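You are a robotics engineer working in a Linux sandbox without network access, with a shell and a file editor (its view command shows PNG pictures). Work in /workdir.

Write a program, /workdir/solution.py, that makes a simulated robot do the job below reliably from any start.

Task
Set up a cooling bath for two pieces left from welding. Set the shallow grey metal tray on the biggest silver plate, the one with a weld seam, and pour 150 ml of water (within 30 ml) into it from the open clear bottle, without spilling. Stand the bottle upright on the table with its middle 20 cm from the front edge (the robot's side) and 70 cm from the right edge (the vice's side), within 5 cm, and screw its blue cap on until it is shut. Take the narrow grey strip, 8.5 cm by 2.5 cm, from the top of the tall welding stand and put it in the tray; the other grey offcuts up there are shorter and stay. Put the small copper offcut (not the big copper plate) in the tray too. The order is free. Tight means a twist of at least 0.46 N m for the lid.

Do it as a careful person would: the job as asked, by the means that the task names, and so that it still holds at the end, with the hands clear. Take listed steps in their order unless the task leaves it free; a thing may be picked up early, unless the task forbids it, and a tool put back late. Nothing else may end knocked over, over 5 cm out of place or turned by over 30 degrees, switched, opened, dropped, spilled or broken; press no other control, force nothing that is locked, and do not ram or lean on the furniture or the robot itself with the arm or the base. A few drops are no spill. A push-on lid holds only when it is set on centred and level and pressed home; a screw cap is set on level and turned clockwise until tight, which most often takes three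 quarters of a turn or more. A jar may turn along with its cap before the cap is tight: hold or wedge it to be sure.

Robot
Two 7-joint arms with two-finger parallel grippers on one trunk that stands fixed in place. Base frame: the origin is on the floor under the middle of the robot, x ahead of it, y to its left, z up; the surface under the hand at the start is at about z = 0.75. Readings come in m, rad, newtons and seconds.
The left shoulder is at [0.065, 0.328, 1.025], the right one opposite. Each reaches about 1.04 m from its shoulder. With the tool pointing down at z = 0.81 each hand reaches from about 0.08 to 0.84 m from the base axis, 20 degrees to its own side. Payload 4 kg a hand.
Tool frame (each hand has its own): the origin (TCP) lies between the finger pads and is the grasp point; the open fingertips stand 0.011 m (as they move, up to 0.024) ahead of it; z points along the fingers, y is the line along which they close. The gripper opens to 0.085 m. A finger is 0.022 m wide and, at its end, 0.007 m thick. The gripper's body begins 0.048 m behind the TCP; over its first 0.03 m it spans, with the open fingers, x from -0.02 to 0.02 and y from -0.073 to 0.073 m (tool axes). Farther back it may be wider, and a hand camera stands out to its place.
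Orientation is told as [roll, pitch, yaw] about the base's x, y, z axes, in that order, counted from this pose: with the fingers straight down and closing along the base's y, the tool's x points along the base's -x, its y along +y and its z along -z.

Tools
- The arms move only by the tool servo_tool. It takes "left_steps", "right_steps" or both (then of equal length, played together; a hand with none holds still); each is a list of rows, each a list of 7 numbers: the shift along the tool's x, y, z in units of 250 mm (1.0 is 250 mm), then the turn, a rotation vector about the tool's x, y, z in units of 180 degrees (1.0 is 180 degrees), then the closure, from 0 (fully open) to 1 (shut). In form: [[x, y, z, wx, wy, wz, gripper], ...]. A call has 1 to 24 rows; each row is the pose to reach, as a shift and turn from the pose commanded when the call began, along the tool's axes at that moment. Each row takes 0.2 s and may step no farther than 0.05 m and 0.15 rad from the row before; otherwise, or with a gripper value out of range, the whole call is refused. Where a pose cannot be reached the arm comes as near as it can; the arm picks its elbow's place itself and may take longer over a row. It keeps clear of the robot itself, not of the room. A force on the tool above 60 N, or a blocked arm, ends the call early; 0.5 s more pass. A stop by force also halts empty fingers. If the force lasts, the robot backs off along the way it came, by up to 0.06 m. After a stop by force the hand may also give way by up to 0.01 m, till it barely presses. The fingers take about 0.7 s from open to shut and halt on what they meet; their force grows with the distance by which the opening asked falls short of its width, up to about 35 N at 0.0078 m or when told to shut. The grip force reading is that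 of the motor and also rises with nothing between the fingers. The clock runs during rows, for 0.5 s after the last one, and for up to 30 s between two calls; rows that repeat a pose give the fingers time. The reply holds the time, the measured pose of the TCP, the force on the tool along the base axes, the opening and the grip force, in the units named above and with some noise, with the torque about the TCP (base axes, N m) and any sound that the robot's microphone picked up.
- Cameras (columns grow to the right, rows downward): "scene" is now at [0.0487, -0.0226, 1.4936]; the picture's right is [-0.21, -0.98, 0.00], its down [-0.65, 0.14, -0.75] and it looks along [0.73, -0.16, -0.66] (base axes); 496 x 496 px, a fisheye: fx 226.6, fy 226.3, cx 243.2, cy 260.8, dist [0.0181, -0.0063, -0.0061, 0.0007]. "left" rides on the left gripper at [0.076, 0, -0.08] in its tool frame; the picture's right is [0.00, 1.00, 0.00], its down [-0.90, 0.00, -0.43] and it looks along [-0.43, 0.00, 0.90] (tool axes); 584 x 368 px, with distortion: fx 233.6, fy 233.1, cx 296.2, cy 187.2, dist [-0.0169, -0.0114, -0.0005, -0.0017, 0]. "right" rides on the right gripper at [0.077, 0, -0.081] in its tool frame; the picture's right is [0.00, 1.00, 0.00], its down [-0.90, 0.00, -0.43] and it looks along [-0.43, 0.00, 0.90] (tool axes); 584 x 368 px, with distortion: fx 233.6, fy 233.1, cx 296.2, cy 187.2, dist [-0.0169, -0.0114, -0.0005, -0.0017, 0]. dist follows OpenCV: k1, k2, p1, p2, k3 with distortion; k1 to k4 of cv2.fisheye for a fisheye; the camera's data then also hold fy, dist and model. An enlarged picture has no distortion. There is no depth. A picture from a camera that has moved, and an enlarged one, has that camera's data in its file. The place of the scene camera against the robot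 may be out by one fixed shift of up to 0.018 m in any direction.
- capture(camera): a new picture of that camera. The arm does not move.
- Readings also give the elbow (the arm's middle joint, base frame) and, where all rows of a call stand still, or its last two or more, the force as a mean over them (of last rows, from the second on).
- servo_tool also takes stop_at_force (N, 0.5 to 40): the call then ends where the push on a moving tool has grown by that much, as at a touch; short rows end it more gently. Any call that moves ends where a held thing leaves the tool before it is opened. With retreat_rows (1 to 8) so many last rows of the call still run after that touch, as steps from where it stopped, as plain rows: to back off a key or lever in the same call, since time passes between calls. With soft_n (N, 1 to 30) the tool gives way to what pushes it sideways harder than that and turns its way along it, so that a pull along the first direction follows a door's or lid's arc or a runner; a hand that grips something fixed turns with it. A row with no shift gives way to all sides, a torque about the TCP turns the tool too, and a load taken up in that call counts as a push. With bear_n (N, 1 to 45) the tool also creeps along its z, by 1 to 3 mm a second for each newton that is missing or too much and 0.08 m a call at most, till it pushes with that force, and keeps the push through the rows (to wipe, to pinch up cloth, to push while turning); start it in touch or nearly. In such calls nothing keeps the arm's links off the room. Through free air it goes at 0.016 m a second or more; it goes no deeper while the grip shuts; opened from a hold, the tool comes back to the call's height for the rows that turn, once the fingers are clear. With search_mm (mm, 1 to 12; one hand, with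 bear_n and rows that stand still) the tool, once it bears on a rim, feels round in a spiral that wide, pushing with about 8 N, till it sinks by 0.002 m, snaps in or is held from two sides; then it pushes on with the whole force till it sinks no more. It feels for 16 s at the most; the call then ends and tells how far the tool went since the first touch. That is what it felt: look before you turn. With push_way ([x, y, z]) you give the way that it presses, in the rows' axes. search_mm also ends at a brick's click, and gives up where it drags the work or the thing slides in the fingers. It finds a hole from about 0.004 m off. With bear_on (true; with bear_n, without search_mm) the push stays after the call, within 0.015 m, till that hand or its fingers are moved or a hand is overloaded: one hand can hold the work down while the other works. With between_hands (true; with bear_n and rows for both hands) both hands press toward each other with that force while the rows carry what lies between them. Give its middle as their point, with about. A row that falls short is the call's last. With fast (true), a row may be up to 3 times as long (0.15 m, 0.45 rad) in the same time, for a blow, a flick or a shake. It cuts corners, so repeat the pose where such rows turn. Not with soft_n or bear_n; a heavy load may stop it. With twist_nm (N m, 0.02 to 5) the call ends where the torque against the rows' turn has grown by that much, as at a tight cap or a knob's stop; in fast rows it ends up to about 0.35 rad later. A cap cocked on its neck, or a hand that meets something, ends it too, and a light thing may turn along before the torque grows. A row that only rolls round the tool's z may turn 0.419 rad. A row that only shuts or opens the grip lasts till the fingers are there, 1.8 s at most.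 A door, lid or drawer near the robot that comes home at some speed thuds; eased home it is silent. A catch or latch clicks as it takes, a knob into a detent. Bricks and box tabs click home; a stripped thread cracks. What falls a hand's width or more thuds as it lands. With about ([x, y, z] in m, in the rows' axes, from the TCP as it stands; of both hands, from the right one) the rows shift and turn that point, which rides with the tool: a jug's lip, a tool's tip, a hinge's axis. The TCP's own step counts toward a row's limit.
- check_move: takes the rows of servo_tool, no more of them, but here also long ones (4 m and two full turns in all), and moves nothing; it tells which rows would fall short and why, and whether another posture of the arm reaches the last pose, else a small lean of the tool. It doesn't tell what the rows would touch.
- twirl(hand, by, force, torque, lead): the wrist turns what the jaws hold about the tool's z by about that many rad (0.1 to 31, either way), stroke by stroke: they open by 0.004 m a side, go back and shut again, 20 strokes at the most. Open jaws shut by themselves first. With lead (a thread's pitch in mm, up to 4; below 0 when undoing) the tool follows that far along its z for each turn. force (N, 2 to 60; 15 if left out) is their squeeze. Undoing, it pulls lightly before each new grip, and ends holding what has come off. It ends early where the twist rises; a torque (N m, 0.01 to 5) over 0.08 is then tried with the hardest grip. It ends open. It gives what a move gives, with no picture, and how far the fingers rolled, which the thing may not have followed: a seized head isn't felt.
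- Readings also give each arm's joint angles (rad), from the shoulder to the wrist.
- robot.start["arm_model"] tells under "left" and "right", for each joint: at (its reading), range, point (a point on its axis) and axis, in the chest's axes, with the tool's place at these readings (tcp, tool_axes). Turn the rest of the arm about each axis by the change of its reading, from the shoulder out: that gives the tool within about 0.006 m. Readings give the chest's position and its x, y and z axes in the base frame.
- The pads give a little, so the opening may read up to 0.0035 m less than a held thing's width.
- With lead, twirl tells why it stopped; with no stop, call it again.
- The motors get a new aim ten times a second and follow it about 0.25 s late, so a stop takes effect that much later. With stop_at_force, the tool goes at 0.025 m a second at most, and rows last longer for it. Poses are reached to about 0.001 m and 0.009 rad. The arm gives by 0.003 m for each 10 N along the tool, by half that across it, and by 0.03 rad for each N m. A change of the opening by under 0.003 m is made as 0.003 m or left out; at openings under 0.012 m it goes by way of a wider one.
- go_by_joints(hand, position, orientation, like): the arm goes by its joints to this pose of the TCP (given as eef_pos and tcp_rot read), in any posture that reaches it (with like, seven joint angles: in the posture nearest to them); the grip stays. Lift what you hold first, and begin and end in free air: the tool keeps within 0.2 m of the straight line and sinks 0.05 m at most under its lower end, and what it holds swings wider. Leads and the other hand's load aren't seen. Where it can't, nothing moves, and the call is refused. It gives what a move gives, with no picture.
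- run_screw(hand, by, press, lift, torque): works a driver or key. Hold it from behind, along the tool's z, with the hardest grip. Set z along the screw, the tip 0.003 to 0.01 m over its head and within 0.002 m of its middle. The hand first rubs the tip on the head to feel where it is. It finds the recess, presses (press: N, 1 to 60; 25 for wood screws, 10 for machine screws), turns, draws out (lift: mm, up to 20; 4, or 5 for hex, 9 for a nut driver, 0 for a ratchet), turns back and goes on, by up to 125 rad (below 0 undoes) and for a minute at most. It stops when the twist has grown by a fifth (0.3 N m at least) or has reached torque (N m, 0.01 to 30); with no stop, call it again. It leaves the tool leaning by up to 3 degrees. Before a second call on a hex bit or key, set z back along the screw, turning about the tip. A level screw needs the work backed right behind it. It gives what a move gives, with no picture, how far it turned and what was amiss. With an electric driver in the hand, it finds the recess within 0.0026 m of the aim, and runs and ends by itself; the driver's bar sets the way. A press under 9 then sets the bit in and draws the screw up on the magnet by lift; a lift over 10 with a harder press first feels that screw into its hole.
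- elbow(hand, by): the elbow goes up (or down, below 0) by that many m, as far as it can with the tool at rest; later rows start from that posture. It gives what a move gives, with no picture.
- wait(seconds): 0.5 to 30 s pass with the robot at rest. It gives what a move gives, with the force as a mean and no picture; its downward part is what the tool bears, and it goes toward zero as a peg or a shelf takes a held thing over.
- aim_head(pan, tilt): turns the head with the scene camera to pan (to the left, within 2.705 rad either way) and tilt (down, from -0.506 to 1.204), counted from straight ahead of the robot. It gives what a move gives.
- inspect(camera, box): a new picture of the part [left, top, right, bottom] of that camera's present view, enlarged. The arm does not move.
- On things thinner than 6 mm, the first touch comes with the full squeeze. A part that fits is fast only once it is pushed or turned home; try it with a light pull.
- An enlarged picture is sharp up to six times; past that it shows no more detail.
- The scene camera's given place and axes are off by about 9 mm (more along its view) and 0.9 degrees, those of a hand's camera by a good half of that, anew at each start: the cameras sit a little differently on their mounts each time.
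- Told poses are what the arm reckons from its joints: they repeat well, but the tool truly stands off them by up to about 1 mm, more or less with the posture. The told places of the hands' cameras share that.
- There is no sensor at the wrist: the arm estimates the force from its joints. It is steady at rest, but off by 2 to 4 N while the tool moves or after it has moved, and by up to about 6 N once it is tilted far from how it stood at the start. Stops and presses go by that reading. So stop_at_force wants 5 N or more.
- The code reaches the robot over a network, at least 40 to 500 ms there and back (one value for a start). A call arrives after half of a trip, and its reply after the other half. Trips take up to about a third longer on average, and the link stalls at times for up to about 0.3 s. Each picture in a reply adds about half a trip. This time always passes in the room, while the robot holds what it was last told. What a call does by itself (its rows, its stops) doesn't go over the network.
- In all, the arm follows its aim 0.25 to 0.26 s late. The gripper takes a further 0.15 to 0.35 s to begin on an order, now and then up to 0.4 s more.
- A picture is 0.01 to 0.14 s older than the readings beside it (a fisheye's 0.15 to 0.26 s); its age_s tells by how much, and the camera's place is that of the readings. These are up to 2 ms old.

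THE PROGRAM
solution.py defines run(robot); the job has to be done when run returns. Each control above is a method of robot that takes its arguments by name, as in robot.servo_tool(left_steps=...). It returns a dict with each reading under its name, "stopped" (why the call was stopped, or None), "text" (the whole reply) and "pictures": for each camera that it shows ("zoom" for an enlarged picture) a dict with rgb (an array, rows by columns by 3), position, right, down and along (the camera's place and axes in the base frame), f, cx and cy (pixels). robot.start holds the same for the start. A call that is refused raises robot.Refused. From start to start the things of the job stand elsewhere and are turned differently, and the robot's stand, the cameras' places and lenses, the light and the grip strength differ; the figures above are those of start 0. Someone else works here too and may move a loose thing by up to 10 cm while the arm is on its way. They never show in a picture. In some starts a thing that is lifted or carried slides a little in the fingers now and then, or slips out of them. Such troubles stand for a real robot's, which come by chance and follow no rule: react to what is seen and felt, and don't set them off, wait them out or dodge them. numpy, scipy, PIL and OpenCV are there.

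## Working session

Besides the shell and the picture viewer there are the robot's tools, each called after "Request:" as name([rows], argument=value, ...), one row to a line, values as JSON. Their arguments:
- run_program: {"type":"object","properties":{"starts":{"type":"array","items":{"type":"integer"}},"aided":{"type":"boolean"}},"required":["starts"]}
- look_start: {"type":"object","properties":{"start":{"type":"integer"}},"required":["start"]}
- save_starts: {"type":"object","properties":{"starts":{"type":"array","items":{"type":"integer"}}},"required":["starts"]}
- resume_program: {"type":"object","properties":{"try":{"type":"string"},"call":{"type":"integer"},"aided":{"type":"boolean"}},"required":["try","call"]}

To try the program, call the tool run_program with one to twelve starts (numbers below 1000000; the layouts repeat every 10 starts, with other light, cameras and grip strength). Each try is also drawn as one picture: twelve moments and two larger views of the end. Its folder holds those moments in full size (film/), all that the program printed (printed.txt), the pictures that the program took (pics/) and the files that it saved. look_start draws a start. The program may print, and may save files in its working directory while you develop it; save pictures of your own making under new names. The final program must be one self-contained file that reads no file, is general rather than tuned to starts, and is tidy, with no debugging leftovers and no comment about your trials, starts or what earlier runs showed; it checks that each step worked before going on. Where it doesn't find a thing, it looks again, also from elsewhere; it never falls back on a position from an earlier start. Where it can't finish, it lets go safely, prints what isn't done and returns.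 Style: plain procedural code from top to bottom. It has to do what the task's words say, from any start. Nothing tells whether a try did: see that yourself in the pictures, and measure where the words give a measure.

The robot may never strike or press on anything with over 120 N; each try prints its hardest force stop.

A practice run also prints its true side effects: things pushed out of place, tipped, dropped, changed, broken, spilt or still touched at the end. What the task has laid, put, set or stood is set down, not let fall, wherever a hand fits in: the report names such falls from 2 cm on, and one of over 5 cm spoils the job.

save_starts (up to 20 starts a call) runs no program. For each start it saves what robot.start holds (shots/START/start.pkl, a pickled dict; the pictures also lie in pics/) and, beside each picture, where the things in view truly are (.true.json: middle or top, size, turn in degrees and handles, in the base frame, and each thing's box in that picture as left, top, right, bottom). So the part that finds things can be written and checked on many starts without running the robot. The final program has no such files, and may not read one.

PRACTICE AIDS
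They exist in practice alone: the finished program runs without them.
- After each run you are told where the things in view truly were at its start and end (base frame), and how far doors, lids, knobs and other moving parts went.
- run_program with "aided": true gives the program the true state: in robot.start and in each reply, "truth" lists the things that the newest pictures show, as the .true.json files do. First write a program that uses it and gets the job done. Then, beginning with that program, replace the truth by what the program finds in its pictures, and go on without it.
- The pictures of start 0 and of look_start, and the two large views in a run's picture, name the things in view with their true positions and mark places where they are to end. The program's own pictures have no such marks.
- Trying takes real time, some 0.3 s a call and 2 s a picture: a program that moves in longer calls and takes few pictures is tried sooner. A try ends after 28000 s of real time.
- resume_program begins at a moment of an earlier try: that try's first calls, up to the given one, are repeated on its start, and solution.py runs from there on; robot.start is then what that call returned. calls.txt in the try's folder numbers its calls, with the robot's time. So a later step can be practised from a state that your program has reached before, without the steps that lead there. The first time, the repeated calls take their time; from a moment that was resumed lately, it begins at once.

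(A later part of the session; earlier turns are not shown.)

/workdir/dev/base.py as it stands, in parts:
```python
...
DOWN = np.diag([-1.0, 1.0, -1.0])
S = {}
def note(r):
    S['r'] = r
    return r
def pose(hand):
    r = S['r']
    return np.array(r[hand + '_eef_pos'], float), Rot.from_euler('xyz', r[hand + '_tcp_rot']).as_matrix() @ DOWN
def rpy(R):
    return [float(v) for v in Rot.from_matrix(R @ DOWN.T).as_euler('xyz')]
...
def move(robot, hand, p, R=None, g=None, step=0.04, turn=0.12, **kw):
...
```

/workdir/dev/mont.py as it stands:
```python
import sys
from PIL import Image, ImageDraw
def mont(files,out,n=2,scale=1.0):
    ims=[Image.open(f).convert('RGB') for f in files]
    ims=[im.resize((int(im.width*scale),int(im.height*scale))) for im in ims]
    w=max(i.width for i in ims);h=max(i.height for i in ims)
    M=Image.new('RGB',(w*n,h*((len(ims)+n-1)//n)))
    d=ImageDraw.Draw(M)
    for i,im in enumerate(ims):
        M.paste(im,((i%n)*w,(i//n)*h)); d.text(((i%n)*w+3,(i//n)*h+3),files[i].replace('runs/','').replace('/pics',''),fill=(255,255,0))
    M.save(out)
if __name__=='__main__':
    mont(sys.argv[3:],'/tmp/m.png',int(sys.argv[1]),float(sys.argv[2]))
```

View /tmp/m.png

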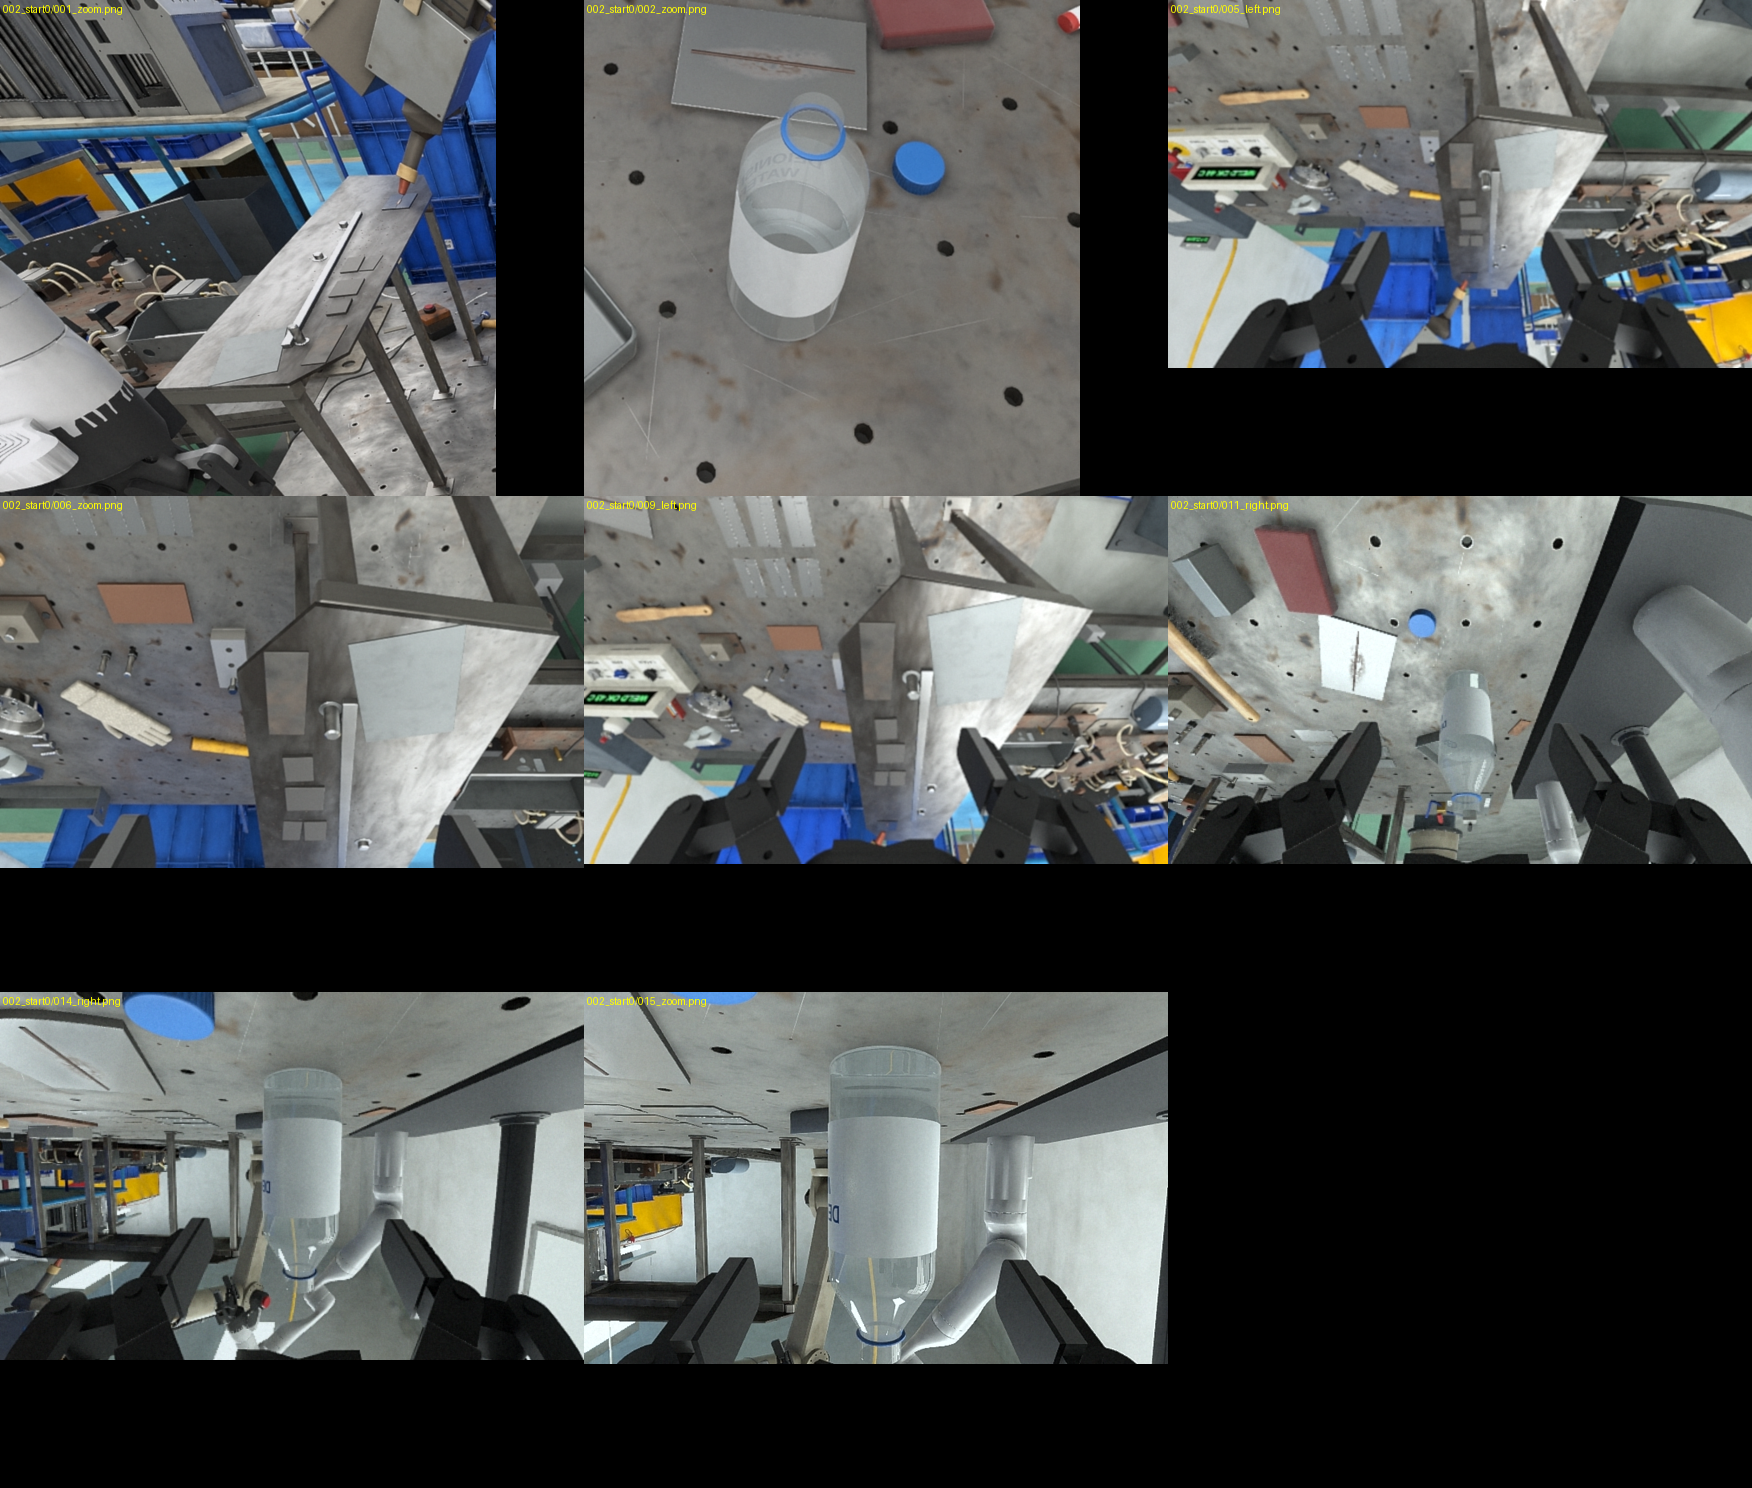

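```bash
cd /workdir; cat > dev/kin.py <<'E'
import numpy as np
from scipy.spatial.transform import Rotation as Rot
ARM = {}
def spin(axis, a):
    x, y, z = axis
    K = np.array([[0, -z, y], [z, 0, -x], [-y, x, 0]])
    return np.eye(3) + np.sin(a) * K + (1 - np.cos(a)) * K @ K
def load_arms(start):
    chest = np.array(start['chest position'])
    for hand in ('left', 'right'):
        m = start['arm_model'][hand]
        ax = np.array(m['axis']); ax /= np.linalg.norm(ax, axis=1)[:, None]
        ARM[hand] = dict(at=np.array(m['at']), lim=np.array(m['range']), pt=np.array(m['point']) + chest, ax=ax,
                         tcp=np.array(m['tcp']) + chest, R=Rot.from_matrix(np.array(m['tool_axes']).T).as_matrix())
def fk(hand, q):
    m = ARM[hand]
    R, t = np.eye(3), np.zeros(3)
    pts, axes = [], []
    for i in range(7):
        p, a = R @ m['pt'][i] + t, R @ m['ax'][i]
        pts.append(p); axes.append(a)
        Q = spin(a, q[i] - m['at'][i])
        R, t = Q @ R, Q @ (t - p) + p
    return R @ m['tcp'] + t, R @ m['R'], np.array(pts), np.array(axes)
def ik(hand, p, R, q0, rest=None, n=60):
    q = np.array(q0, float); lim = ARM[hand]['lim']
    for k in range(n):
        p1, R1, pts, axes = fk(hand, q)
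        e = np.r_[p - p1, 0.3 * Rot.from_matrix(R @ R1.T).as_rotvec()]
        J = np.vstack([np.cross(axes, p1 - pts).T, 0.3 * axes.T])
        Ji = J.T @ np.linalg.inv(J @ J.T + 1e-4 * np.eye(6))
        dq = Ji @ e
        if rest is not None and k < n - 10:
            dq += (np.eye(7) - Ji @ J) @ (0.3 * np.array([0, 0, 1, 0, 0, 0, 0]) * (rest - q))
        q = np.clip(q + dq * min(1, 0.4 / (np.abs(dq).max() + 1e-9)), lim[:, 0] + 0.02, lim[:, 1] - 0.02)
        if np.abs(dq).max() < 1e-4: break
    return q, np.linalg.norm(e)
E
cat > /tmp/t.py <<'E'
import sys; sys.path.insert(0,'/workdir/dev')
from kin import *; from base import *
np.set_printoptions(precision=3,suppress=True,linewidth=200)
s=pickle.load(open('/workdir/shots/0/start.pkl','rb')); load_arms(s)
for h in ('left','right'):
    p,R,pts,ax=fk(h,np.zeros(7)); print(h,p,R,pts,ax)
    p,R,pts,ax=fk(h,[0,.3,0,1.57,0,1.27,0]); print(h,p,rpy(R))
def side(psi,al):
    psi,al=np.radians([psi,al])
    z=np.array([np.cos(al)*np.cos(psi),np.cos(al)*np.sin(psi),-np.sin(al)]); y=np.cross(z,[0,0,1]); y/=np.linalg.norm(y)
    return np.c_[np.cross(y,z),y,z]
for b in [(0.243,-0.073),(0.344,0.033),(0.452,-0.023),(0.356,-0.188),(0.40,-0.2)]:
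    for psi in (-135,-120,-105,-90,-75,-60):
        R=side(psi,10)
        q,e=ik('left',np.r_[b,0.85],R,[0.3,0.8,0,2,1,-1,-1],rest=np.zeros(7),n=100)
        print(b,psi,q,round(e,4),fk('left',q)[2][[3,5]].ravel())
E
python3 /tmp/t.py
```

```text
left [0.06  0.329 2.069] [[-1.  0. -0.]
 [-0. -1. -0.]
 [-0. -0.  1.]] [[0.06  0.33  0.896]
 [0.06  0.335 1.024]
 [0.06  0.342 1.235]
 [0.06  0.335 1.445]
 [0.06  0.329 1.654]
 [0.06  0.329 1.76 ]
 [0.06  0.329 1.927]] [[ 0.  0. -1.]
 [-0.  1.  0.]
 [-0. -0.  1.]
 [-0.  1.  0.]
 [-0. -0.  1.]
 [-0.  1.  0.]
 [-0. -0.  1.]]
left [0.485 0.329 1.024] [-8.292242830876262e-05, 0.0015966243683795955, 3.1414957312035963]
right [ 0.06  -0.329  2.069] [[-1. -0. -0.]
 [ 0. -1. -0.]
 [-0. -0.  1.]] [[ 0.06  -0.33   0.896]
 [ 0.06  -0.335  1.024]
 [ 0.06  -0.342  1.235]
 [ 0.06  -0.335  1.445]
 [ 0.06  -0.329  1.654]
 [ 0.06  -0.329  1.76 ]
 [ 0.06  -0.329  1.927]] [[ 0.  0.  1.]
 [-0.  1.  0.]
 [ 0.  0. -1.]
 [ 0.  1.  0.]
 [ 0.  0. -1.]
 [ 0.  1.  0.]
 [ 0.  0. -1.]]
right [ 0.485 -0.329  1.024] [2.3594702482698793e-05, 0.001736163034125049, 3.141453932704649]
(0.243, -0.073) -135 [ 0.437  1.11  -0.001  1.827  1.945 -1.468 -0.193] 0.0 [0.404 0.175 1.212 0.459 0.142 0.904]
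(0.243, -0.073) -120 [ 0.391  1.093  0.001  2.081  1.698 -1.393  0.033] 0.0 [0.408 0.193 1.218 0.396 0.191 0.904]
(0.243, -0.073) -105 [ 0.39   1.134  0.001  2.323  1.396 -1.445  0.315] 0.0 [0.415 0.19  1.202 0.322 0.221 0.904]
(0.243, -0.073) -90 [ 0.482  1.264 -0.005  2.511  1.075 -1.712  0.584] 0.0123 [0.418 0.149 1.152 0.25  0.228 0.898]
(0.243, -0.073) -75 [ 0.531  1.503 -0.292  2.511  0.731 -2.022  0.897] 0.072 [0.425 0.122 1.055 0.187 0.193 0.862]
(0.243, -0.073) -60 [ 1.804  1.576  0.498  2.511 -0.621 -2.022 -1.062] 0.0826 [-0.031 -0.081  1.019  0.108  0.148  0.855]
(0.344, 0.033) -135 [ 0.16   1.157  0.001  1.589  2.214 -1.633 -0.318] 0.0 [0.441 0.274 1.194 0.56  0.248 0.904]
(0.344, 0.033) -120 [ 0.074  1.109  0.001  1.837  2.044 -1.484 -0.177] 0.0 [0.436 0.307 1.212 0.497 0.297 0.904]
(0.344, 0.033) -105 [ 0.005  1.093  0.001  2.082  1.822 -1.389  0.033] 0.0 [0.434 0.333 1.218 0.423 0.327 0.904]
(0.344, 0.033) -90 [-0.03   1.134  0.001  2.321  1.546 -1.396  0.318] 0.0 [0.441 0.347 1.203 0.344 0.338 0.904]
(0.344, 0.033) -75 [ 0.001  1.271 -0.007  2.511  1.252 -1.592  0.649] 0.0157 [0.462 0.335 1.149 0.274 0.327 0.897]
(0.344, 0.033) -60 [ 0.126  1.529 -0.117  2.511  0.991 -2.013  0.972] 0.0872 [0.478 0.282 1.043 0.23  0.286 0.849]
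(0.452, -0.023) -135 [ 0.221  1.312 -0.001  1.071  2.114 -1.809 -0.642] 0.0 [0.458 0.246 1.132 0.668 0.192 0.904]
(0.452, -0.023) -120 [ 0.161  1.205  0.001  1.407  1.971 -1.598 -0.492] 0.0 [0.449 0.272 1.175 0.605 0.241 0.904]
(0.452, -0.023) -105 [ 0.122  1.131  0.001  1.707  1.756 -1.447 -0.303] 0.0 [0.439 0.289 1.204 0.531 0.271 0.904]
(0.452, -0.023) -90 [ 0.12   1.095  0.001  1.979  1.463 -1.389 -0.068] 0.0 [0.432 0.29  1.217 0.452 0.282 0.904]
(0.452, -0.023) -75 [ 0.182  1.107  0.001  2.219  1.105 -1.478  0.167] 0.0 [0.431 0.267 1.213 0.373 0.271 0.904]
(0.452, -0.023) -60 [ 0.351  1.169  0.001  2.404  0.694 -1.73   0.274] 0.0 [0.425 0.202 1.189 0.3   0.241 0.904]
(0.356, -0.188) -135 [ 0.532  1.264 -0.001  1.215  1.877 -1.585 -0.638] 0.0 [0.408 0.131 1.152 0.572 0.027 0.904]
(0.356, -0.188) -120 [ 0.514  1.165  0.001  1.554  1.652 -1.416 -0.428] 0.0 [0.399 0.145 1.191 0.509 0.076 0.904]
(0.356, -0.188) -105 [ 0.536  1.108  0.001  1.841  1.335 -1.348 -0.191] 0.0 [0.387 0.142 1.212 0.435 0.106 0.904]
(0.356, -0.188) -90 [ 0.621  1.093  0.001  2.076  0.946 -1.413  0.022] 0.0 [0.367 0.117 1.218 0.356 0.117 0.904]
(0.356, -0.188) -75 [ 0.795  1.111 -0.001  2.24   0.505 -1.579  0.103] 0.0 [0.328 0.064 1.211 0.277 0.106 0.904]
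(0.356, -0.188) -60 [ 1.051  1.126 -0.001  2.299 -0.004 -1.68  -0.001] 0.0 [0.253 0.003 1.205 0.204 0.076 0.904]
(0.4, -0.2) -135 [ 0.513  1.343 -0.001  0.984  1.885 -1.644 -0.779] 0.0 [0.42  0.133 1.12  0.616 0.015 0.904]
(0.4, -0.2) -120 [ 0.494  1.215  0.001  1.372  1.688 -1.439 -0.56 ] 0.0 [0.41  0.148 1.171 0.553 0.064 0.904]
(0.4, -0.2) -105 [ 0.511  1.135  0.001  1.685  1.389 -1.328 -0.321] 0.0 [0.396 0.148 1.202 0.479 0.094 0.904]
(0.4, -0.2) -90 [ 0.583  1.098  0.001  1.937  1.007 -1.339 -0.092] 0.0 [0.376 0.128 1.216 0.4   0.105 0.904]
(0.4, -0.2) -75 [ 0.731  1.095  0.001  2.117  0.573 -1.456  0.038] 0.0 [0.342 0.084 1.217 0.321 0.094 0.904]
(0.4, -0.2) -60 [ 0.952  1.104 -0.001  2.198  0.093 -1.556  0.016] 0.0 [0.282 0.027 1.214 0.248 0.064 0.904]
```

```bash
cd /workdir; cat > dev/cam.py <<'E'
import numpy as np, cv2, json
from PIL import Image
def loadpic(f):
    f=f.replace('.png','')
    d=json.load(open(f+'.json')); d={k:(np.array(v) if isinstance(v,list) else v) for k,v in d.items()}
    d['rgb']=np.array(Image.open(f+'.png').convert('RGB')); return d
def project(pic, P):
    P = np.asarray(P, float) - pic['position']
    x, y, z = P @ pic['right'], P @ pic['down'], P @ pic['along']
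    if pic.get('model') == 'fisheye':
        r = np.hypot(x, y) + 1e-12
        t = np.arctan2(r, z); k = pic['dist']
        s = t * (1 + k[0] * t**2 + k[1] * t**4 + k[2] * t**6 + k[3] * t**8) / r
        x, y = x * s, y * s
    else:
        bad = z < 0.005
        x, y = x / np.maximum(z, 0.005), y / np.maximum(z, 0.005)
        if 'dist' in pic:
            k = pic['dist']; r2 = x * x + y * y; bad = bad | (r2 > 3)
            s = 1 + k[0] * r2 + k[1] * r2**2 + k[4] * r2**3
            x, y = x * s + 2 * k[2] * x * y + k[3] * (r2 + 2 * x * x), y * s + k[2] * (r2 + 2 * y * y) + 2 * k[3] * x * y
        x = np.where(bad, -99, x)
    return np.stack([pic['f'] * x + pic['cx'], pic.get('fy', pic['f']) * y + pic['cy']], -1)
def ortho(pic, x0, x1, y0, y1, z, res):
    X, Y = np.meshgrid(np.arange(x1, x0, -res), np.arange(y1, y0, -res), indexing='ij')
    uv = project(pic, np.stack([X, Y, np.full_like(X, z)], -1)).astype(np.float32)
    return cv2.remap(pic['rgb'], uv[..., 0], uv[..., 1], cv2.INTER_CUBIC)
def gridded(im,x0,x1,y0,y1,res,step=0.05):
    im=im.copy()
    for x in np.arange(np.ceil(x0/step)*step,x1,step):
        v=int((x1-x)/res); cv2.line(im,(0,v),(8,v),(255,255,0)); cv2.putText(im,'%.2f'%x,(10,v+4),0,0.35,(255,255,0))
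    for y in np.arange(np.ceil(y0/step)*step,y1,step):
        u=int((y1-y)/res); cv2.line(im,(u,0),(u,8),(255,255,0)); cv2.putText(im,'%.2f'%y,(u-12,20),0,0.35,(255,255,0))
    return im
E
cat > /tmp/t.py <<'E'
import sys; sys.path.insert(0,'/workdir/dev')
from cam import *
a=(0.52,0.9,0.24,0.52)
ims=[gridded(ortho(loadpic('/workdir/runs/002_start0/pics/'+f),*a,1.161,0.0006),*a,0.0006,0.02 if 0 else 0.05) for f in ('006_zoom','001_zoom','009_left')]
Image.fromarray(np.hstack(ims)).save('/tmp/m.png')
E
python3 /tmp/t.py
```

```text
(no output)
```

View /tmp/m.png

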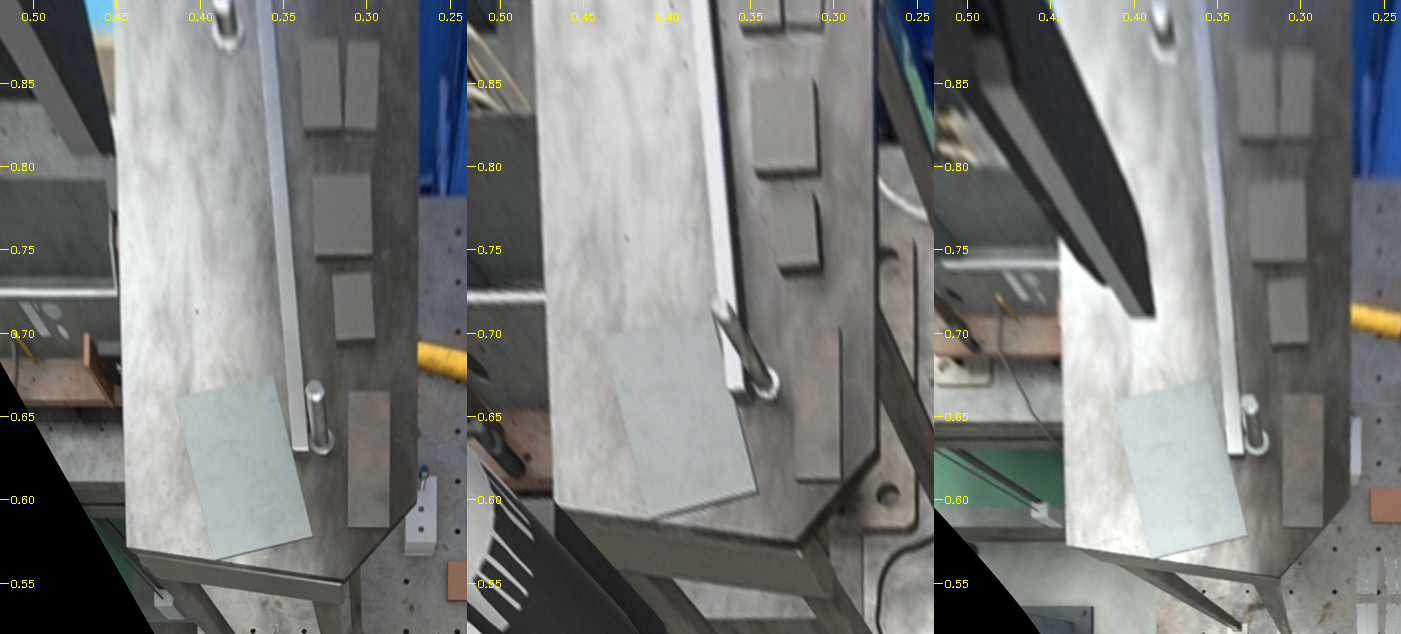

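```bash
cd /workdir; cat > dev/proto.py <<'E'
def facing(azim, lean):
    """Tool leaning from straight down towards azim by lean; camera on the far/upper side."""
    return Rot.from_euler('zyz', [180, -lean, azim], degrees=True).as_matrix() @ DOWN
def tip(w):
    return 0.011 + np.sqrt(0.057**2 - (w / 2 - 0.005)**2) - 0.043
def clo(w): return float(np.clip(1 - w / 0.085, 0, 1))
def grip(robot, hand, g):
    S['g' + hand] = g
    r = note(robot.servo_tool(**{hand + '_steps': [[0, 0, 0, 0, 0, 0, g]]}))
    print('grip', hand, g, r[hand + '_grip_width'], r[hand + '_grasp_force'], r['stopped'])
    return r[hand + '_grip_width']
T = {}
def see(robot, cam):
    r = robot.capture(camera=cam)
    for t in r.get('truth', []): T[t['name']] = t
    return r
def zoom(robot, cam, P, half):
    pic = robot.capture(camera=cam)['pictures'][cam]
    u, v = project(pic, P); h, w = pic['rgb'].shape[:2]
    r = robot.inspect(camera=cam, box=[int(max(0, u - half * w / h)), int(max(0, v - half)), int(min(w, u + half * w / h)), int(min(h, v + half))])
    for t in r.get('truth', []): T[t['name']] = t
    return r
def st(tag, hand):
    r = S['r']; print(tag, r['clock'], r[hand + '_eef_pos'], r[hand + '_tcp_rot'], 'F', r[hand + '_force'], 'M', r[hand + '_moment'], 'w', r[hand + '_grip_width'], 'q', r[hand + '_joint angles'], r['stopped'], [k for k in r if 'sound' in k or 'hear' in k])
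UP = np.array([0, 0, 1.0])
def touch(robot, hand, depth, f=6):
    p, R = pose(hand)
    r = move(robot, hand, p - UP * depth, R, step=0.002, stop_at_force=f); st('touch', hand)
def home(robot):
    move(robot, 'left', [0.32, 0.33, 1.25], g=0.0)
    for hand, y, z in (('left', 0.33, 1.25), ('right', -0.33, 1.13)):
        R = facing(0, 0); p = np.array([0.32, y, z])
        q, e = ik(hand, p, R, [0, .3, 0, 1.57, 0, 1.27, 0], np.zeros(7))
        r = note(robot.go_by_joints(hand=hand, position=list(p), orientation=rpy(R), like=[float(v) for v in q])); st('home', hand); print(q)
def wrap(a, per): return (a + per / 2) % per - per / 2
def run(robot):
    note(robot.start); load_arms(robot.start)
    for t in robot.start['truth']: T[t['name']] = t
    home(robot)
    print(S['r']['text'])
    # strip
    c = np.array(T['run-off strip']['centre']); R = facing(0, 20); z = R[:, 2]
    g = np.array([c[0] - 0.004, c[1], 1.16]) - z * tip(0.034) - R[:, 0] * 0.011 * np.sign(R[2, 0]) * -1 * 1.0
    print('g', g, R)
    move(robot, 'left', g + UP * 0.09, R, g=clo(0.035)); st('over', 'left'); see(robot, 'left')
    move(robot, 'left', g + UP * 0.008, R); st('near', 'left'); see(robot, 'left')
    touch(robot, 'left', 0.014)
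    p, _ = pose('left'); move(robot, 'left', p + UP * 0.0005); st('up', 'left')
    grip(robot, 'left', 1.0); st('held', 'left')
    p, _ = pose('left'); move(robot, 'left', p + UP * 0.05, step=0.01); st('lifted', 'left'); see(robot, 'left'); print(T['run-off strip'])
    move(robot, 'left', [0.42, c[1] - 0.08, 1.24], R); 
    t = np.array(T['sample tray']['centre']); a = wrap(T['sample tray']['yaw'], 180)
    print(T['sample tray'])
    R = facing(a, 20); n = np.array([-np.sin(np.radians(a)), np.cos(np.radians(a)), 0])
    g = t + n * 0.022 - R[:, 2] * tip(0.026) + R[:, 0] * 0.011; g[2] = 0.753 + (p[2] - 1.16)
    move(robot, 'left', g + UP * 0.25, R); st('ov', 'left')
    move(robot, 'left', g + UP * 0.01, R); see(robot, 'left')
    touch(robot, 'left', 0.02)
    grip(robot, 'left', clo(0.036))
    move(robot, 'left', g + UP * 0.1, R); see(robot, 'left'); print(T['run-off strip'])
    move(robot, 'left', [0.33, 0.33, 1.1], facing(0, 0))
    # copper
    see(robot, 'right'); see(robot, 'scene')
    c = np.array(T['copper offcut']['centre']); a2 = wrap(T['copper offcut']['yaw'] + 90 + 90, 180) - 90
    R = facing(a2, 0); g = np.r_[c[:2], 0.75 + tip(0.04)]
    move(robot, 'right', np.r_[c[:2], 1.03], R, g=clo(0.04)); st('over', 'right'); see(robot, 'right')
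    move(robot, 'right', g + UP * 0.008); see(robot, 'right')
    touch(robot, 'right', 0.014)
    p, _ = pose('right'); move(robot, 'right', p + UP * 0.001)
    grip(robot, 'right', 1.0)
    move(robot, 'right', np.r_[c[:2], 1.03]); st('lifted', 'right'); see(robot, 'right')
    R = facing(a, 0); g = t - n * 0.022; g[2] = 0.753 + tip(0.026)
    move(robot, 'right', np.r_[g[:2], 1.03], R); st('ov', 'right')
    move(robot, 'right', g + UP * 0.01, R)
    touch(robot, 'right', 0.02)
    grip(robot, 'right', clo(0.036))
    move(robot, 'right', g + UP * 0.1, R); see(robot, 'right'); print(T['copper offcut'], T['sample tray'])
    # tray
    t = np.array(T['sample tray']['centre'])
    g = t - n * 0.064; g[2] = 0.758 + tip(0)
    move(robot, 'right', g + UP * 0.06, R, g=clo(0.025)); see(robot, 'right')
    move(robot, 'right', g, R, step=0.01); st('at wall', 'right')
    grip(robot, 'right', 1.0); st('held', 'right')
    move(robot, 'right', g + UP * 0.05, R, step=0.01); st('lifted', 'right'); see(robot, 'right'); print(T['sample tray'])
    pl = np.array(T['welded sample plate']['centre']); b = wrap(T['welded sample plate']['yaw'], 180)
    move(robot, 'right', [0.55, 0.0, g[2] + 0.05], facing(b, 0), step=0.02, turn=0.08); st('via', 'right')
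    n = np.array([-np.sin(np.radians(b)), np.cos(np.radians(b)), 0])
    g = np.r_[(pl - n * 0.064)[:2], g[2] + 0.006]
    move(robot, 'right', g + UP * 0.044, step=0.02); see(robot, 'right'); print(T['sample tray'])
    move(robot, 'right', g + UP * 0.015, step=0.02)
    touch(robot, 'right', 0.025, 8)
    grip(robot, 'right', clo(0.025))
    move(robot, 'right', g + UP * 0.15); see(robot, 'right'); print(T['sample tray'])
    move(robot, 'right', [g[0], -0.4, 1.0]); see(robot, 'scene')
E
cat dev/base.py dev/kin.py dev/cam.py dev/proto.py > solution.py; python3 -c "
exec(open('solution.py').read())
print(facing(0,20), facing(-90,80))"
```

```text
[[ 9.39692621e-01 -1.15079156e-16  3.42020143e-01]
 [-1.22464680e-16 -1.00000000e+00  0.00000000e+00]
 [ 3.42020143e-01 -4.18853874e-17 -9.39692621e-01]] [[-1.66533454e-16 -1.00000000e+00  2.22044605e-16]
 [-1.73648178e-01 -1.66533454e-16 -9.84807753e-01]
 [ 9.84807753e-01 -2.22044605e-16 -1.73648178e-01]]
```

```bash
cd /workdir; sed -i "s/a2 = wrap(T\['copper offcut'\]\['yaw'\] + 90 + 90, 180) - 90/a2 = wrap(T['copper offcut']['yaw'] + 90 - 55, 180) + 55/" dev/proto.py; cat dev/base.py dev/kin.py dev/cam.py dev/proto.py > solution.py
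```

```text
(no output)
```

Request:
run_program(starts=[0], aided=true)

```text
start 0: the program ran to its end; ended at 97 s after 54 calls; force stops 0; side effects: none; picture: runs/003_start0/film.png
truly, at the start (base frame, m): sample tray middle [0.374, 0.015, 0.765], turned -153.0 degrees; welded sample plate middle [0.542, -0.24, 0.753], turned -111.0 degrees; water bottle middle [0.356, -0.188, 0.859], turned 102.0 degrees; welding table middle [0.947, -0.126, 0.375], turned -90.0 degrees; run-off strip middle [0.622, 0.297, 1.161], turned -90.0 degrees; copper offcut middle [0.233, -0.048, 0.752], turned -21.0 degrees; stainless shim middle [0.617, 0.375, 1.161], turned -76.0 degrees; air valve middle [0.44, 0.441, 0.814], turned to 0.0 degrees (shut 0.0, open 90.0); steel offcut middle [0.715, 0.307, 1.162], turned -86.0 degrees; lid middle [0.42, -0.32, 0.758], turned -90.0 degrees; jig lever middle [0.33, 0.551, 0.819], turned to 0.0 degrees (shut 0.0, open 90.0); steel offcut middle [0.775, 0.314, 1.161], turned -88.0 degrees; scouring pad middle [0.56, -0.39, 0.761]
truly, at the end (base frame, m): sample tray middle [0.543, -0.239, 0.771], turned -111.0 degrees; welded sample plate middle [0.542, -0.24, 0.753], turned -111.0 degrees; water bottle middle [0.356, -0.188, 0.859], turned 102.0 degrees; welding table middle [0.947, -0.126, 0.375], turned -90.0 degrees; run-off strip middle [0.622, 0.297, 1.161], turned -90.0 degrees; copper offcut middle [0.219, -0.048, 0.752], turned -33.0 degrees; steel block middle [0.66, -0.39, 0.775], turned -85.0 degrees; scouring pad middle [0.56, -0.39, 0.761]; stainless shim middle [0.617, 0.375, 1.161], turned -76.0 degrees; marker pen middle [0.54, -0.57, 0.759], turned -75.0 degrees; lid middle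 [0.42, -0.32, 0.758], turned -90.0 degrees; wire brush middle [0.785, -0.25, 0.77], turned -86.0 degrees; air valve middle [0.44, 0.441, 0.814], turned to 0.0 degrees (shut 0.0, open 90.0); pliers middle [0.722, -0.6, 0.758], turned -100.0 degrees; jig lever middle [0.33, 0.551, 0.819], turned to 0.0 degrees (shut 0.0, open 90.0); spanner middle [0.82, -0.6, 0.754], turned -82.0 degrees
truly, parts that move: air valve turns from 0 (shut) to 90 (open) degrees: 0 at the start, 0 to 0 on the way, 0 at the end; jig lever turns from 0 (shut) to 90 (open) degrees: 0 at the start, 0 to 0 on the way, 0 at the end
topped in row 8 (right hand): the force on the tool changed by as much as was asked; the commanded pose now lies on the row's line, as far along as the tool got
touch 69.9 [0.3838, -0.0047, 0.7778] [-0.002, 0.0, -2.67] F [-1.1, -1.7, 0.4] M [0.29, -0.2, -0.17] w 0.0 q [0.618, 0.737, -0.251, 1.798, 0.278, 0.642, -0.559] stopped in row 8 (right hand): the force on the tool changed by as much as was asked; the commanded pose now lies on the row's line, as far along as the tool got []
grip right 0.5764705882352942 0.036 0.0 None
{'name': 'copper offcut', 'centre': [0.219, -0.048, 0.752], 'size': [0.026, 0.06, 0.004], 'yaw': -33.0, 'tilt': 0, 'foot_top_z': [0.75, 0.754]} {'name': 'sample tray', 'centre': [0.374, 0.015, 0.765], 'size': [0.16, 0.13, 0.03], 'yaw': -152.0, 'tilt': 0, 'foot_top_z': [0.75, 0.78]}
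at wall 76.9 [0.4027, -0.0421, 0.7826] [-0.002, 0.0, -2.669] F [-1.6, -1.4, 0.8] M [0.27, -0.21, -0.02] w 0.0248 q [0.531, 0.709, -0.246, 1.836, 0.269, 0.628, -0.466] None []
grip right 1.0 0.0029 30.8 None
held 78.5 [0.4026, -0.0421, 0.7829] [-0.002, 0.0, -2.667] F [-2.4, -0.5, 0.4] M [0.3, -0.4, 0.0] w 0.0029 q [0.531, 0.707, -0.246, 1.836, 0.271, 0.628, -0.464] None []
lifted 80.3 [0.4036, -0.0416, 0.8334] [0.004, 0.002, -2.669] F [0.6, 0.5, -2.4] M [-0.24, -0.13, -0.06] w 0.0029 q [0.511, 0.616, -0.276, 1.794, 0.236, 0.763, -0.438] None []
{'name': 'sample tray', 'centre': [0.376, 0.015, 0.814], 'size': [0.16, 0.13, 0.03], 'yaw': -153.0, 'tilt': 1, 'foot_top_z': [0.798, 0.83]}
via 83.5 [0.5504, -0.0011, 0.8305] [-0.002, 0.0, -1.951] F [-2.1, -0.8, -3.9] M [0.16, -0.66, 0.01] w 0.0029 q [0.372, 0.913, -0.445, 1.227, 0.393, 1.086, 0.342] None []
{'name': 'sample tray', 'centre': [0.545, -0.238, 0.815], 'size': [0.16, 0.13, 0.03], 'yaw': -111.0, 'tilt': 0, 'foot_top_z': [0.8, 0.831]}
STOP stopped in row 11 (right hand): the force on the tool changed by as much as was asked; the commanded pose now lies on the row's line, as far along as the tool got
touch 91.6 [0.6024, -0.2631, 0.7891] [-0.007, 0.0, -1.943] F [-1.2, -1.9, -1.7] M [0.4, -0.4, -0.06] w 0.0029 q [-0.134, 0.897, -0.461, 1.443, 0.449, 0.915, 0.745] stopped in row 11 (right hand): the force on the tool changed by as much as was asked; the commanded pose now lies on the row's line, as far along as the tool got []
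grip right 0.7058823529411764 0.0248 0.0 None
{'name': 'sample tray', 'centre': [0.543, -0.239, 0.771], 'size': [0.16, 0.13, 0.03], 'yaw': -111.0, 'tilt': 0, 'foot_top_z': [0.756, 0.786]}
```

```bash
cd /workdir; grep -v '^left_\|^right_\|^chest\|^STOP' runs/003_start0/printed.txt | cut -c1-260 | head -40; ls runs/003_start0/pics | grep png | tr '\n' ' '; p=runs/003_start0/pics; python3 dev/mont.py 3 0.9 $(ls $p/*_left.png $p/*_right.png | grep -v 000_ | sort | head -9)
```

```text
home 9.8 [0.3199, 0.3299, 1.2498] [-0.002, 0.0, 3.14] F [-1.2, 1.4, 0.5] M [-0.24, -0.21, 0.02] w 0.0851 q [0.115, -0.08, 0.101, 1.276, 0.01, 1.946, -0.007] None []
[-4.57285607e-03 -7.68355620e-02  5.18646854e-04  1.27151842e+00
 -7.91067934e-05  1.94691379e+00  5.04792589e-03]
home 18.5 [0.3199, -0.3299, 1.1305] [0.005, 0.002, 3.142] F [-0.5, -0.3, 0.7] M [0.1, -0.13, -0.22] w 0.0851 q [-0.028, -0.131, -0.024, 1.709, 0.002, 1.562, 0.003] None []
[-5.67821276e-03 -1.29511695e-01 -5.82512373e-04  1.70750733e+00
 -4.73541123e-05  1.56374052e+00  5.23395543e-03]
clock: 18.5
head pan, tilt: [-0.213, 0.723]
g [0.62022304 0.297      1.18605411] [[ 9.39692621e-01 -1.15079156e-16  3.42020143e-01]
 [-1.22464680e-16 -1.00000000e+00  0.00000000e+00]
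 [ 3.42020143e-01 -4.18853874e-17 -9.39692621e-01]]
over 20.9 [0.6204, 0.2976, 1.2762] [0.004, 0.342, -3.14] F [-2.1, 1.3, 0.7] M [-0.33, -0.3, -0.1] w 0.0353 q [0.063, 0.476, -0.005, 0.527, 0.021, 1.796, -0.059] None []
near 22.6 [0.6204, 0.2969, 1.1982] [-0.005, 0.363, 3.138] F [1.1, 1.0, 6.1] M [-0.23, -0.08, -0.06] w 0.0353 q [0.065, 0.353, -0.014, 1.002, 0.037, 1.426, -0.072] None []
touch 24.8 [0.6202, 0.2974, 1.1982] [-0.005, 0.363, 3.138] F [-0.4, 1.7, 1.8] M [-0.38, 0.0, -0.09] w 0.0353 q [0.063, 0.351, -0.014, 1.004, 0.035, 1.424, -0.07] stopped in row 5 (left hand): the force on the tool changed by as much as was asked; the commanded
up 25.8 [0.6205, 0.2973, 1.1983] [-0.003, 0.356, -3.14] F [-1.1, 1.9, 0.7] M [-0.35, -0.2, -0.25] w 0.0353 q [0.066, 0.358, -0.01, 0.991, 0.035, 1.438, -0.077] None []
grip left 1.0 0.0 26.5 None
held 27.4 [0.6203, 0.2973, 1.1982] [-0.003, 0.356, -3.14] F [-1.1, 2.7, -0.6] M [-0.42, -0.18, -0.2] w 0.0 q [0.065, 0.356, -0.012, 0.993, 0.035, 1.436, -0.077] None []
lifted 29.4 [0.6202, 0.2975, 1.2473] [-0.003, 0.356, -3.14] F [-2.3, 0.5, -0.3] M [-0.18, -0.3, -0.1] w 0.0 q [0.07, 0.405, -0.005, 0.754, 0.033, 1.628, -0.07] None []
{'name': 'run-off strip', 'centre': [0.622, 0.297, 1.161], 'size': [0.026, 0.085, 0.002], 'yaw': -90.0, 'tilt': 0, 'foot_top_z': [1.16, 1.162]}
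{'name': 'sample tray', 'centre': [0.374, 0.015, 0.765], 'size': [0.16, 0.13, 0.03], 'yaw': -153.0, 'tilt': 0, 'foot_top_z': [0.75, 0.78]}
ov 35.4 [0.3646, 0.0362, 1.0418] [-0.007, 0.347, -2.679] F [-2.5, 2.7, 0.8] M [-0.52, -0.34, -0.22] w 0.0 q [0.695, 0.281, -0.421, 1.63, 0.482, 1.292, -1.709] None []
touch 41.8 [0.3665, 0.0344, 0.7813] [0.007, 0.349, -2.668] F [-2.6, 0.7, -0.9] M [-0.13, -0.37, 0.0] w 0.0 q [0.874, 0.688, -0.199, 2.002, 0.892, 0.627, -2.278] None []
grip left 0.5764705882352942 0.036 0.0 None
{'name': 'run-off strip', 'centre': [0.622, 0.297, 1.161], 'size': [0.026, 0.085, 0.002], 'yaw': -90.0, 'tilt': 0, 'foot_top_z': [1.16, 1.162]}
over 52.5 [0.2323, -0.0478, 1.0303] [0.0, -0.003, -1.936] F [-1.4, 0.5, -0.4] M [0.01, -0.38, -0.16] w 0.0403 q [0.497, 0.117, -0.579, 1.81, 0.068, 1.239, 0.108] None []
touch 58.0 [0.2339, -0.0472, 0.7723] [0.0, -0.003, -1.937] F [-1.1, 0.6, 1.4] M [-0.06, -0.22, 0.12] w 0.0403 q [0.789, 0.602, -0.305, 2.22, 0.476, 0.382, -0.286] stopped in row 8 (right hand): the force on the tool changed by as much as was asked; the command
grip right 1.0 0.0259 34.8 None
lifted 62.5 [0.2341, -0.0482, 0.9577] [0.002, 0.002, -1.937] F [-0.2, -0.6, 0.6] M [0.22, -0.16, -0.01] w 0.0 q [0.522, 0.206, -0.581, 1.976, 0.138, 0.995, 0.037] stopped in row 6 (right hand): the held thing left the tool; the commanded pose is now the measur
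ov 65.3 [0.3837, -0.0048, 1.0299] [0.002, 0.0, -2.671] F [-1.4, 0.1, 0.4] M [-0.03, -0.3, -0.07] w 0.0 q [0.546, 0.401, -0.361, 1.435, 0.147, 1.332, -0.445] None []
touch 69.9 [0.3838, -0.0047, 0.7778] [-0.002, 0.0, -2.67] F [-1.1, -1.7, 0.4] M [0.29, -0.2, -0.17] w 0.0 q [0.618, 0.737, -0.251, 1.798, 0.278, 0.642, -0.559] stopped in row 8 (right hand): the force on the tool changed by as much as was asked; the commanded 
grip right 0.5764705882352942 0.036 0.0 None
{'name': 'copper offcut', 'centre': [0.219, -0.048, 0.752], 'size': [0.026, 0.06, 0.004], 'yaw': -33.0, 'tilt': 0, 'foot_top_z': [0.75, 0.754]} {'name': 'sample tray', 'centre': [0.374, 0.015, 0.765], 'size': [0.16, 0.13, 0.03], 'yaw': -152.0, 'tilt': 0, 'foot
at wall 76.9 [0.4027, -0.0421, 0.7826] [-0.002, 0.0, -2.669] F [-1.6, -1.4, 0.8] M [0.27, -0.21, -0.02] w 0.0248 q [0.531, 0.709, -0.246, 1.836, 0.269, 0.628, -0.466] None []
grip right 1.0 0.0029 30.8 None
held 78.5 [0.4026, -0.0421, 0.7829] [-0.002, 0.0, -2.667] F [-2.4, -0.5, 0.4] M [0.3, -0.4, 0.0] w 0.0029 q [0.531, 0.707, -0.246, 1.836, 0.271, 0.628, -0.464] None []
lifted 80.3 [0.4036, -0.0416, 0.8334] [0.004, 0.002, -2.669] F [0.6, 0.5, -2.4] M [-0.24, -0.13, -0.06] w 0.0029 q [0.511, 0.616, -0.276, 1.794, 0.236, 0.763, -0.438] None []
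{'name': 'sample tray', 'centre': [0.376, 0.015, 0.814], 'size': [0.16, 0.13, 0.03], 'yaw': -153.0, 'tilt': 1, 'foot_top_z': [0.798, 0.83]}
via 83.5 [0.5504, -0.0011, 0.8305] [-0.002, 0.0, -1.951] F [-2.1, -0.8, -3.9] M [0.16, -0.66, 0.01] w 0.0029 q [0.372, 0.913, -0.445, 1.227, 0.393, 1.086, 0.342] None []
{'name': 'sample tray', 'centre': [0.545, -0.238, 0.815], 'size': [0.16, 0.13, 0.03], 'yaw': -111.0, 'tilt': 0, 'foot_top_z': [0.8, 0.831]}
touch 91.6 [0.6024, -0.2631, 0.7891] [-0.007, 0.0, -1.943] F [-1.2, -1.9, -1.7] M [0.4, -0.4, -0.06] w 0.0029 q [-0.134, 0.897, -0.461, 1.443, 0.449, 0.915, 0.745] stopped in row 11 (right hand): the force on the tool changed by as much as was asked; the comma
000_left.png 000_right.png 000_scene.png 007_left.png 009_left.png 015_left.png 021_left.png 026_left.png 029_right.png 030_scene.png 032_right.png 035_right.png 041_right.png 049_right.png 051_right.png 056_right.png 060_right.png 066_right.png 068_scene.png 
```

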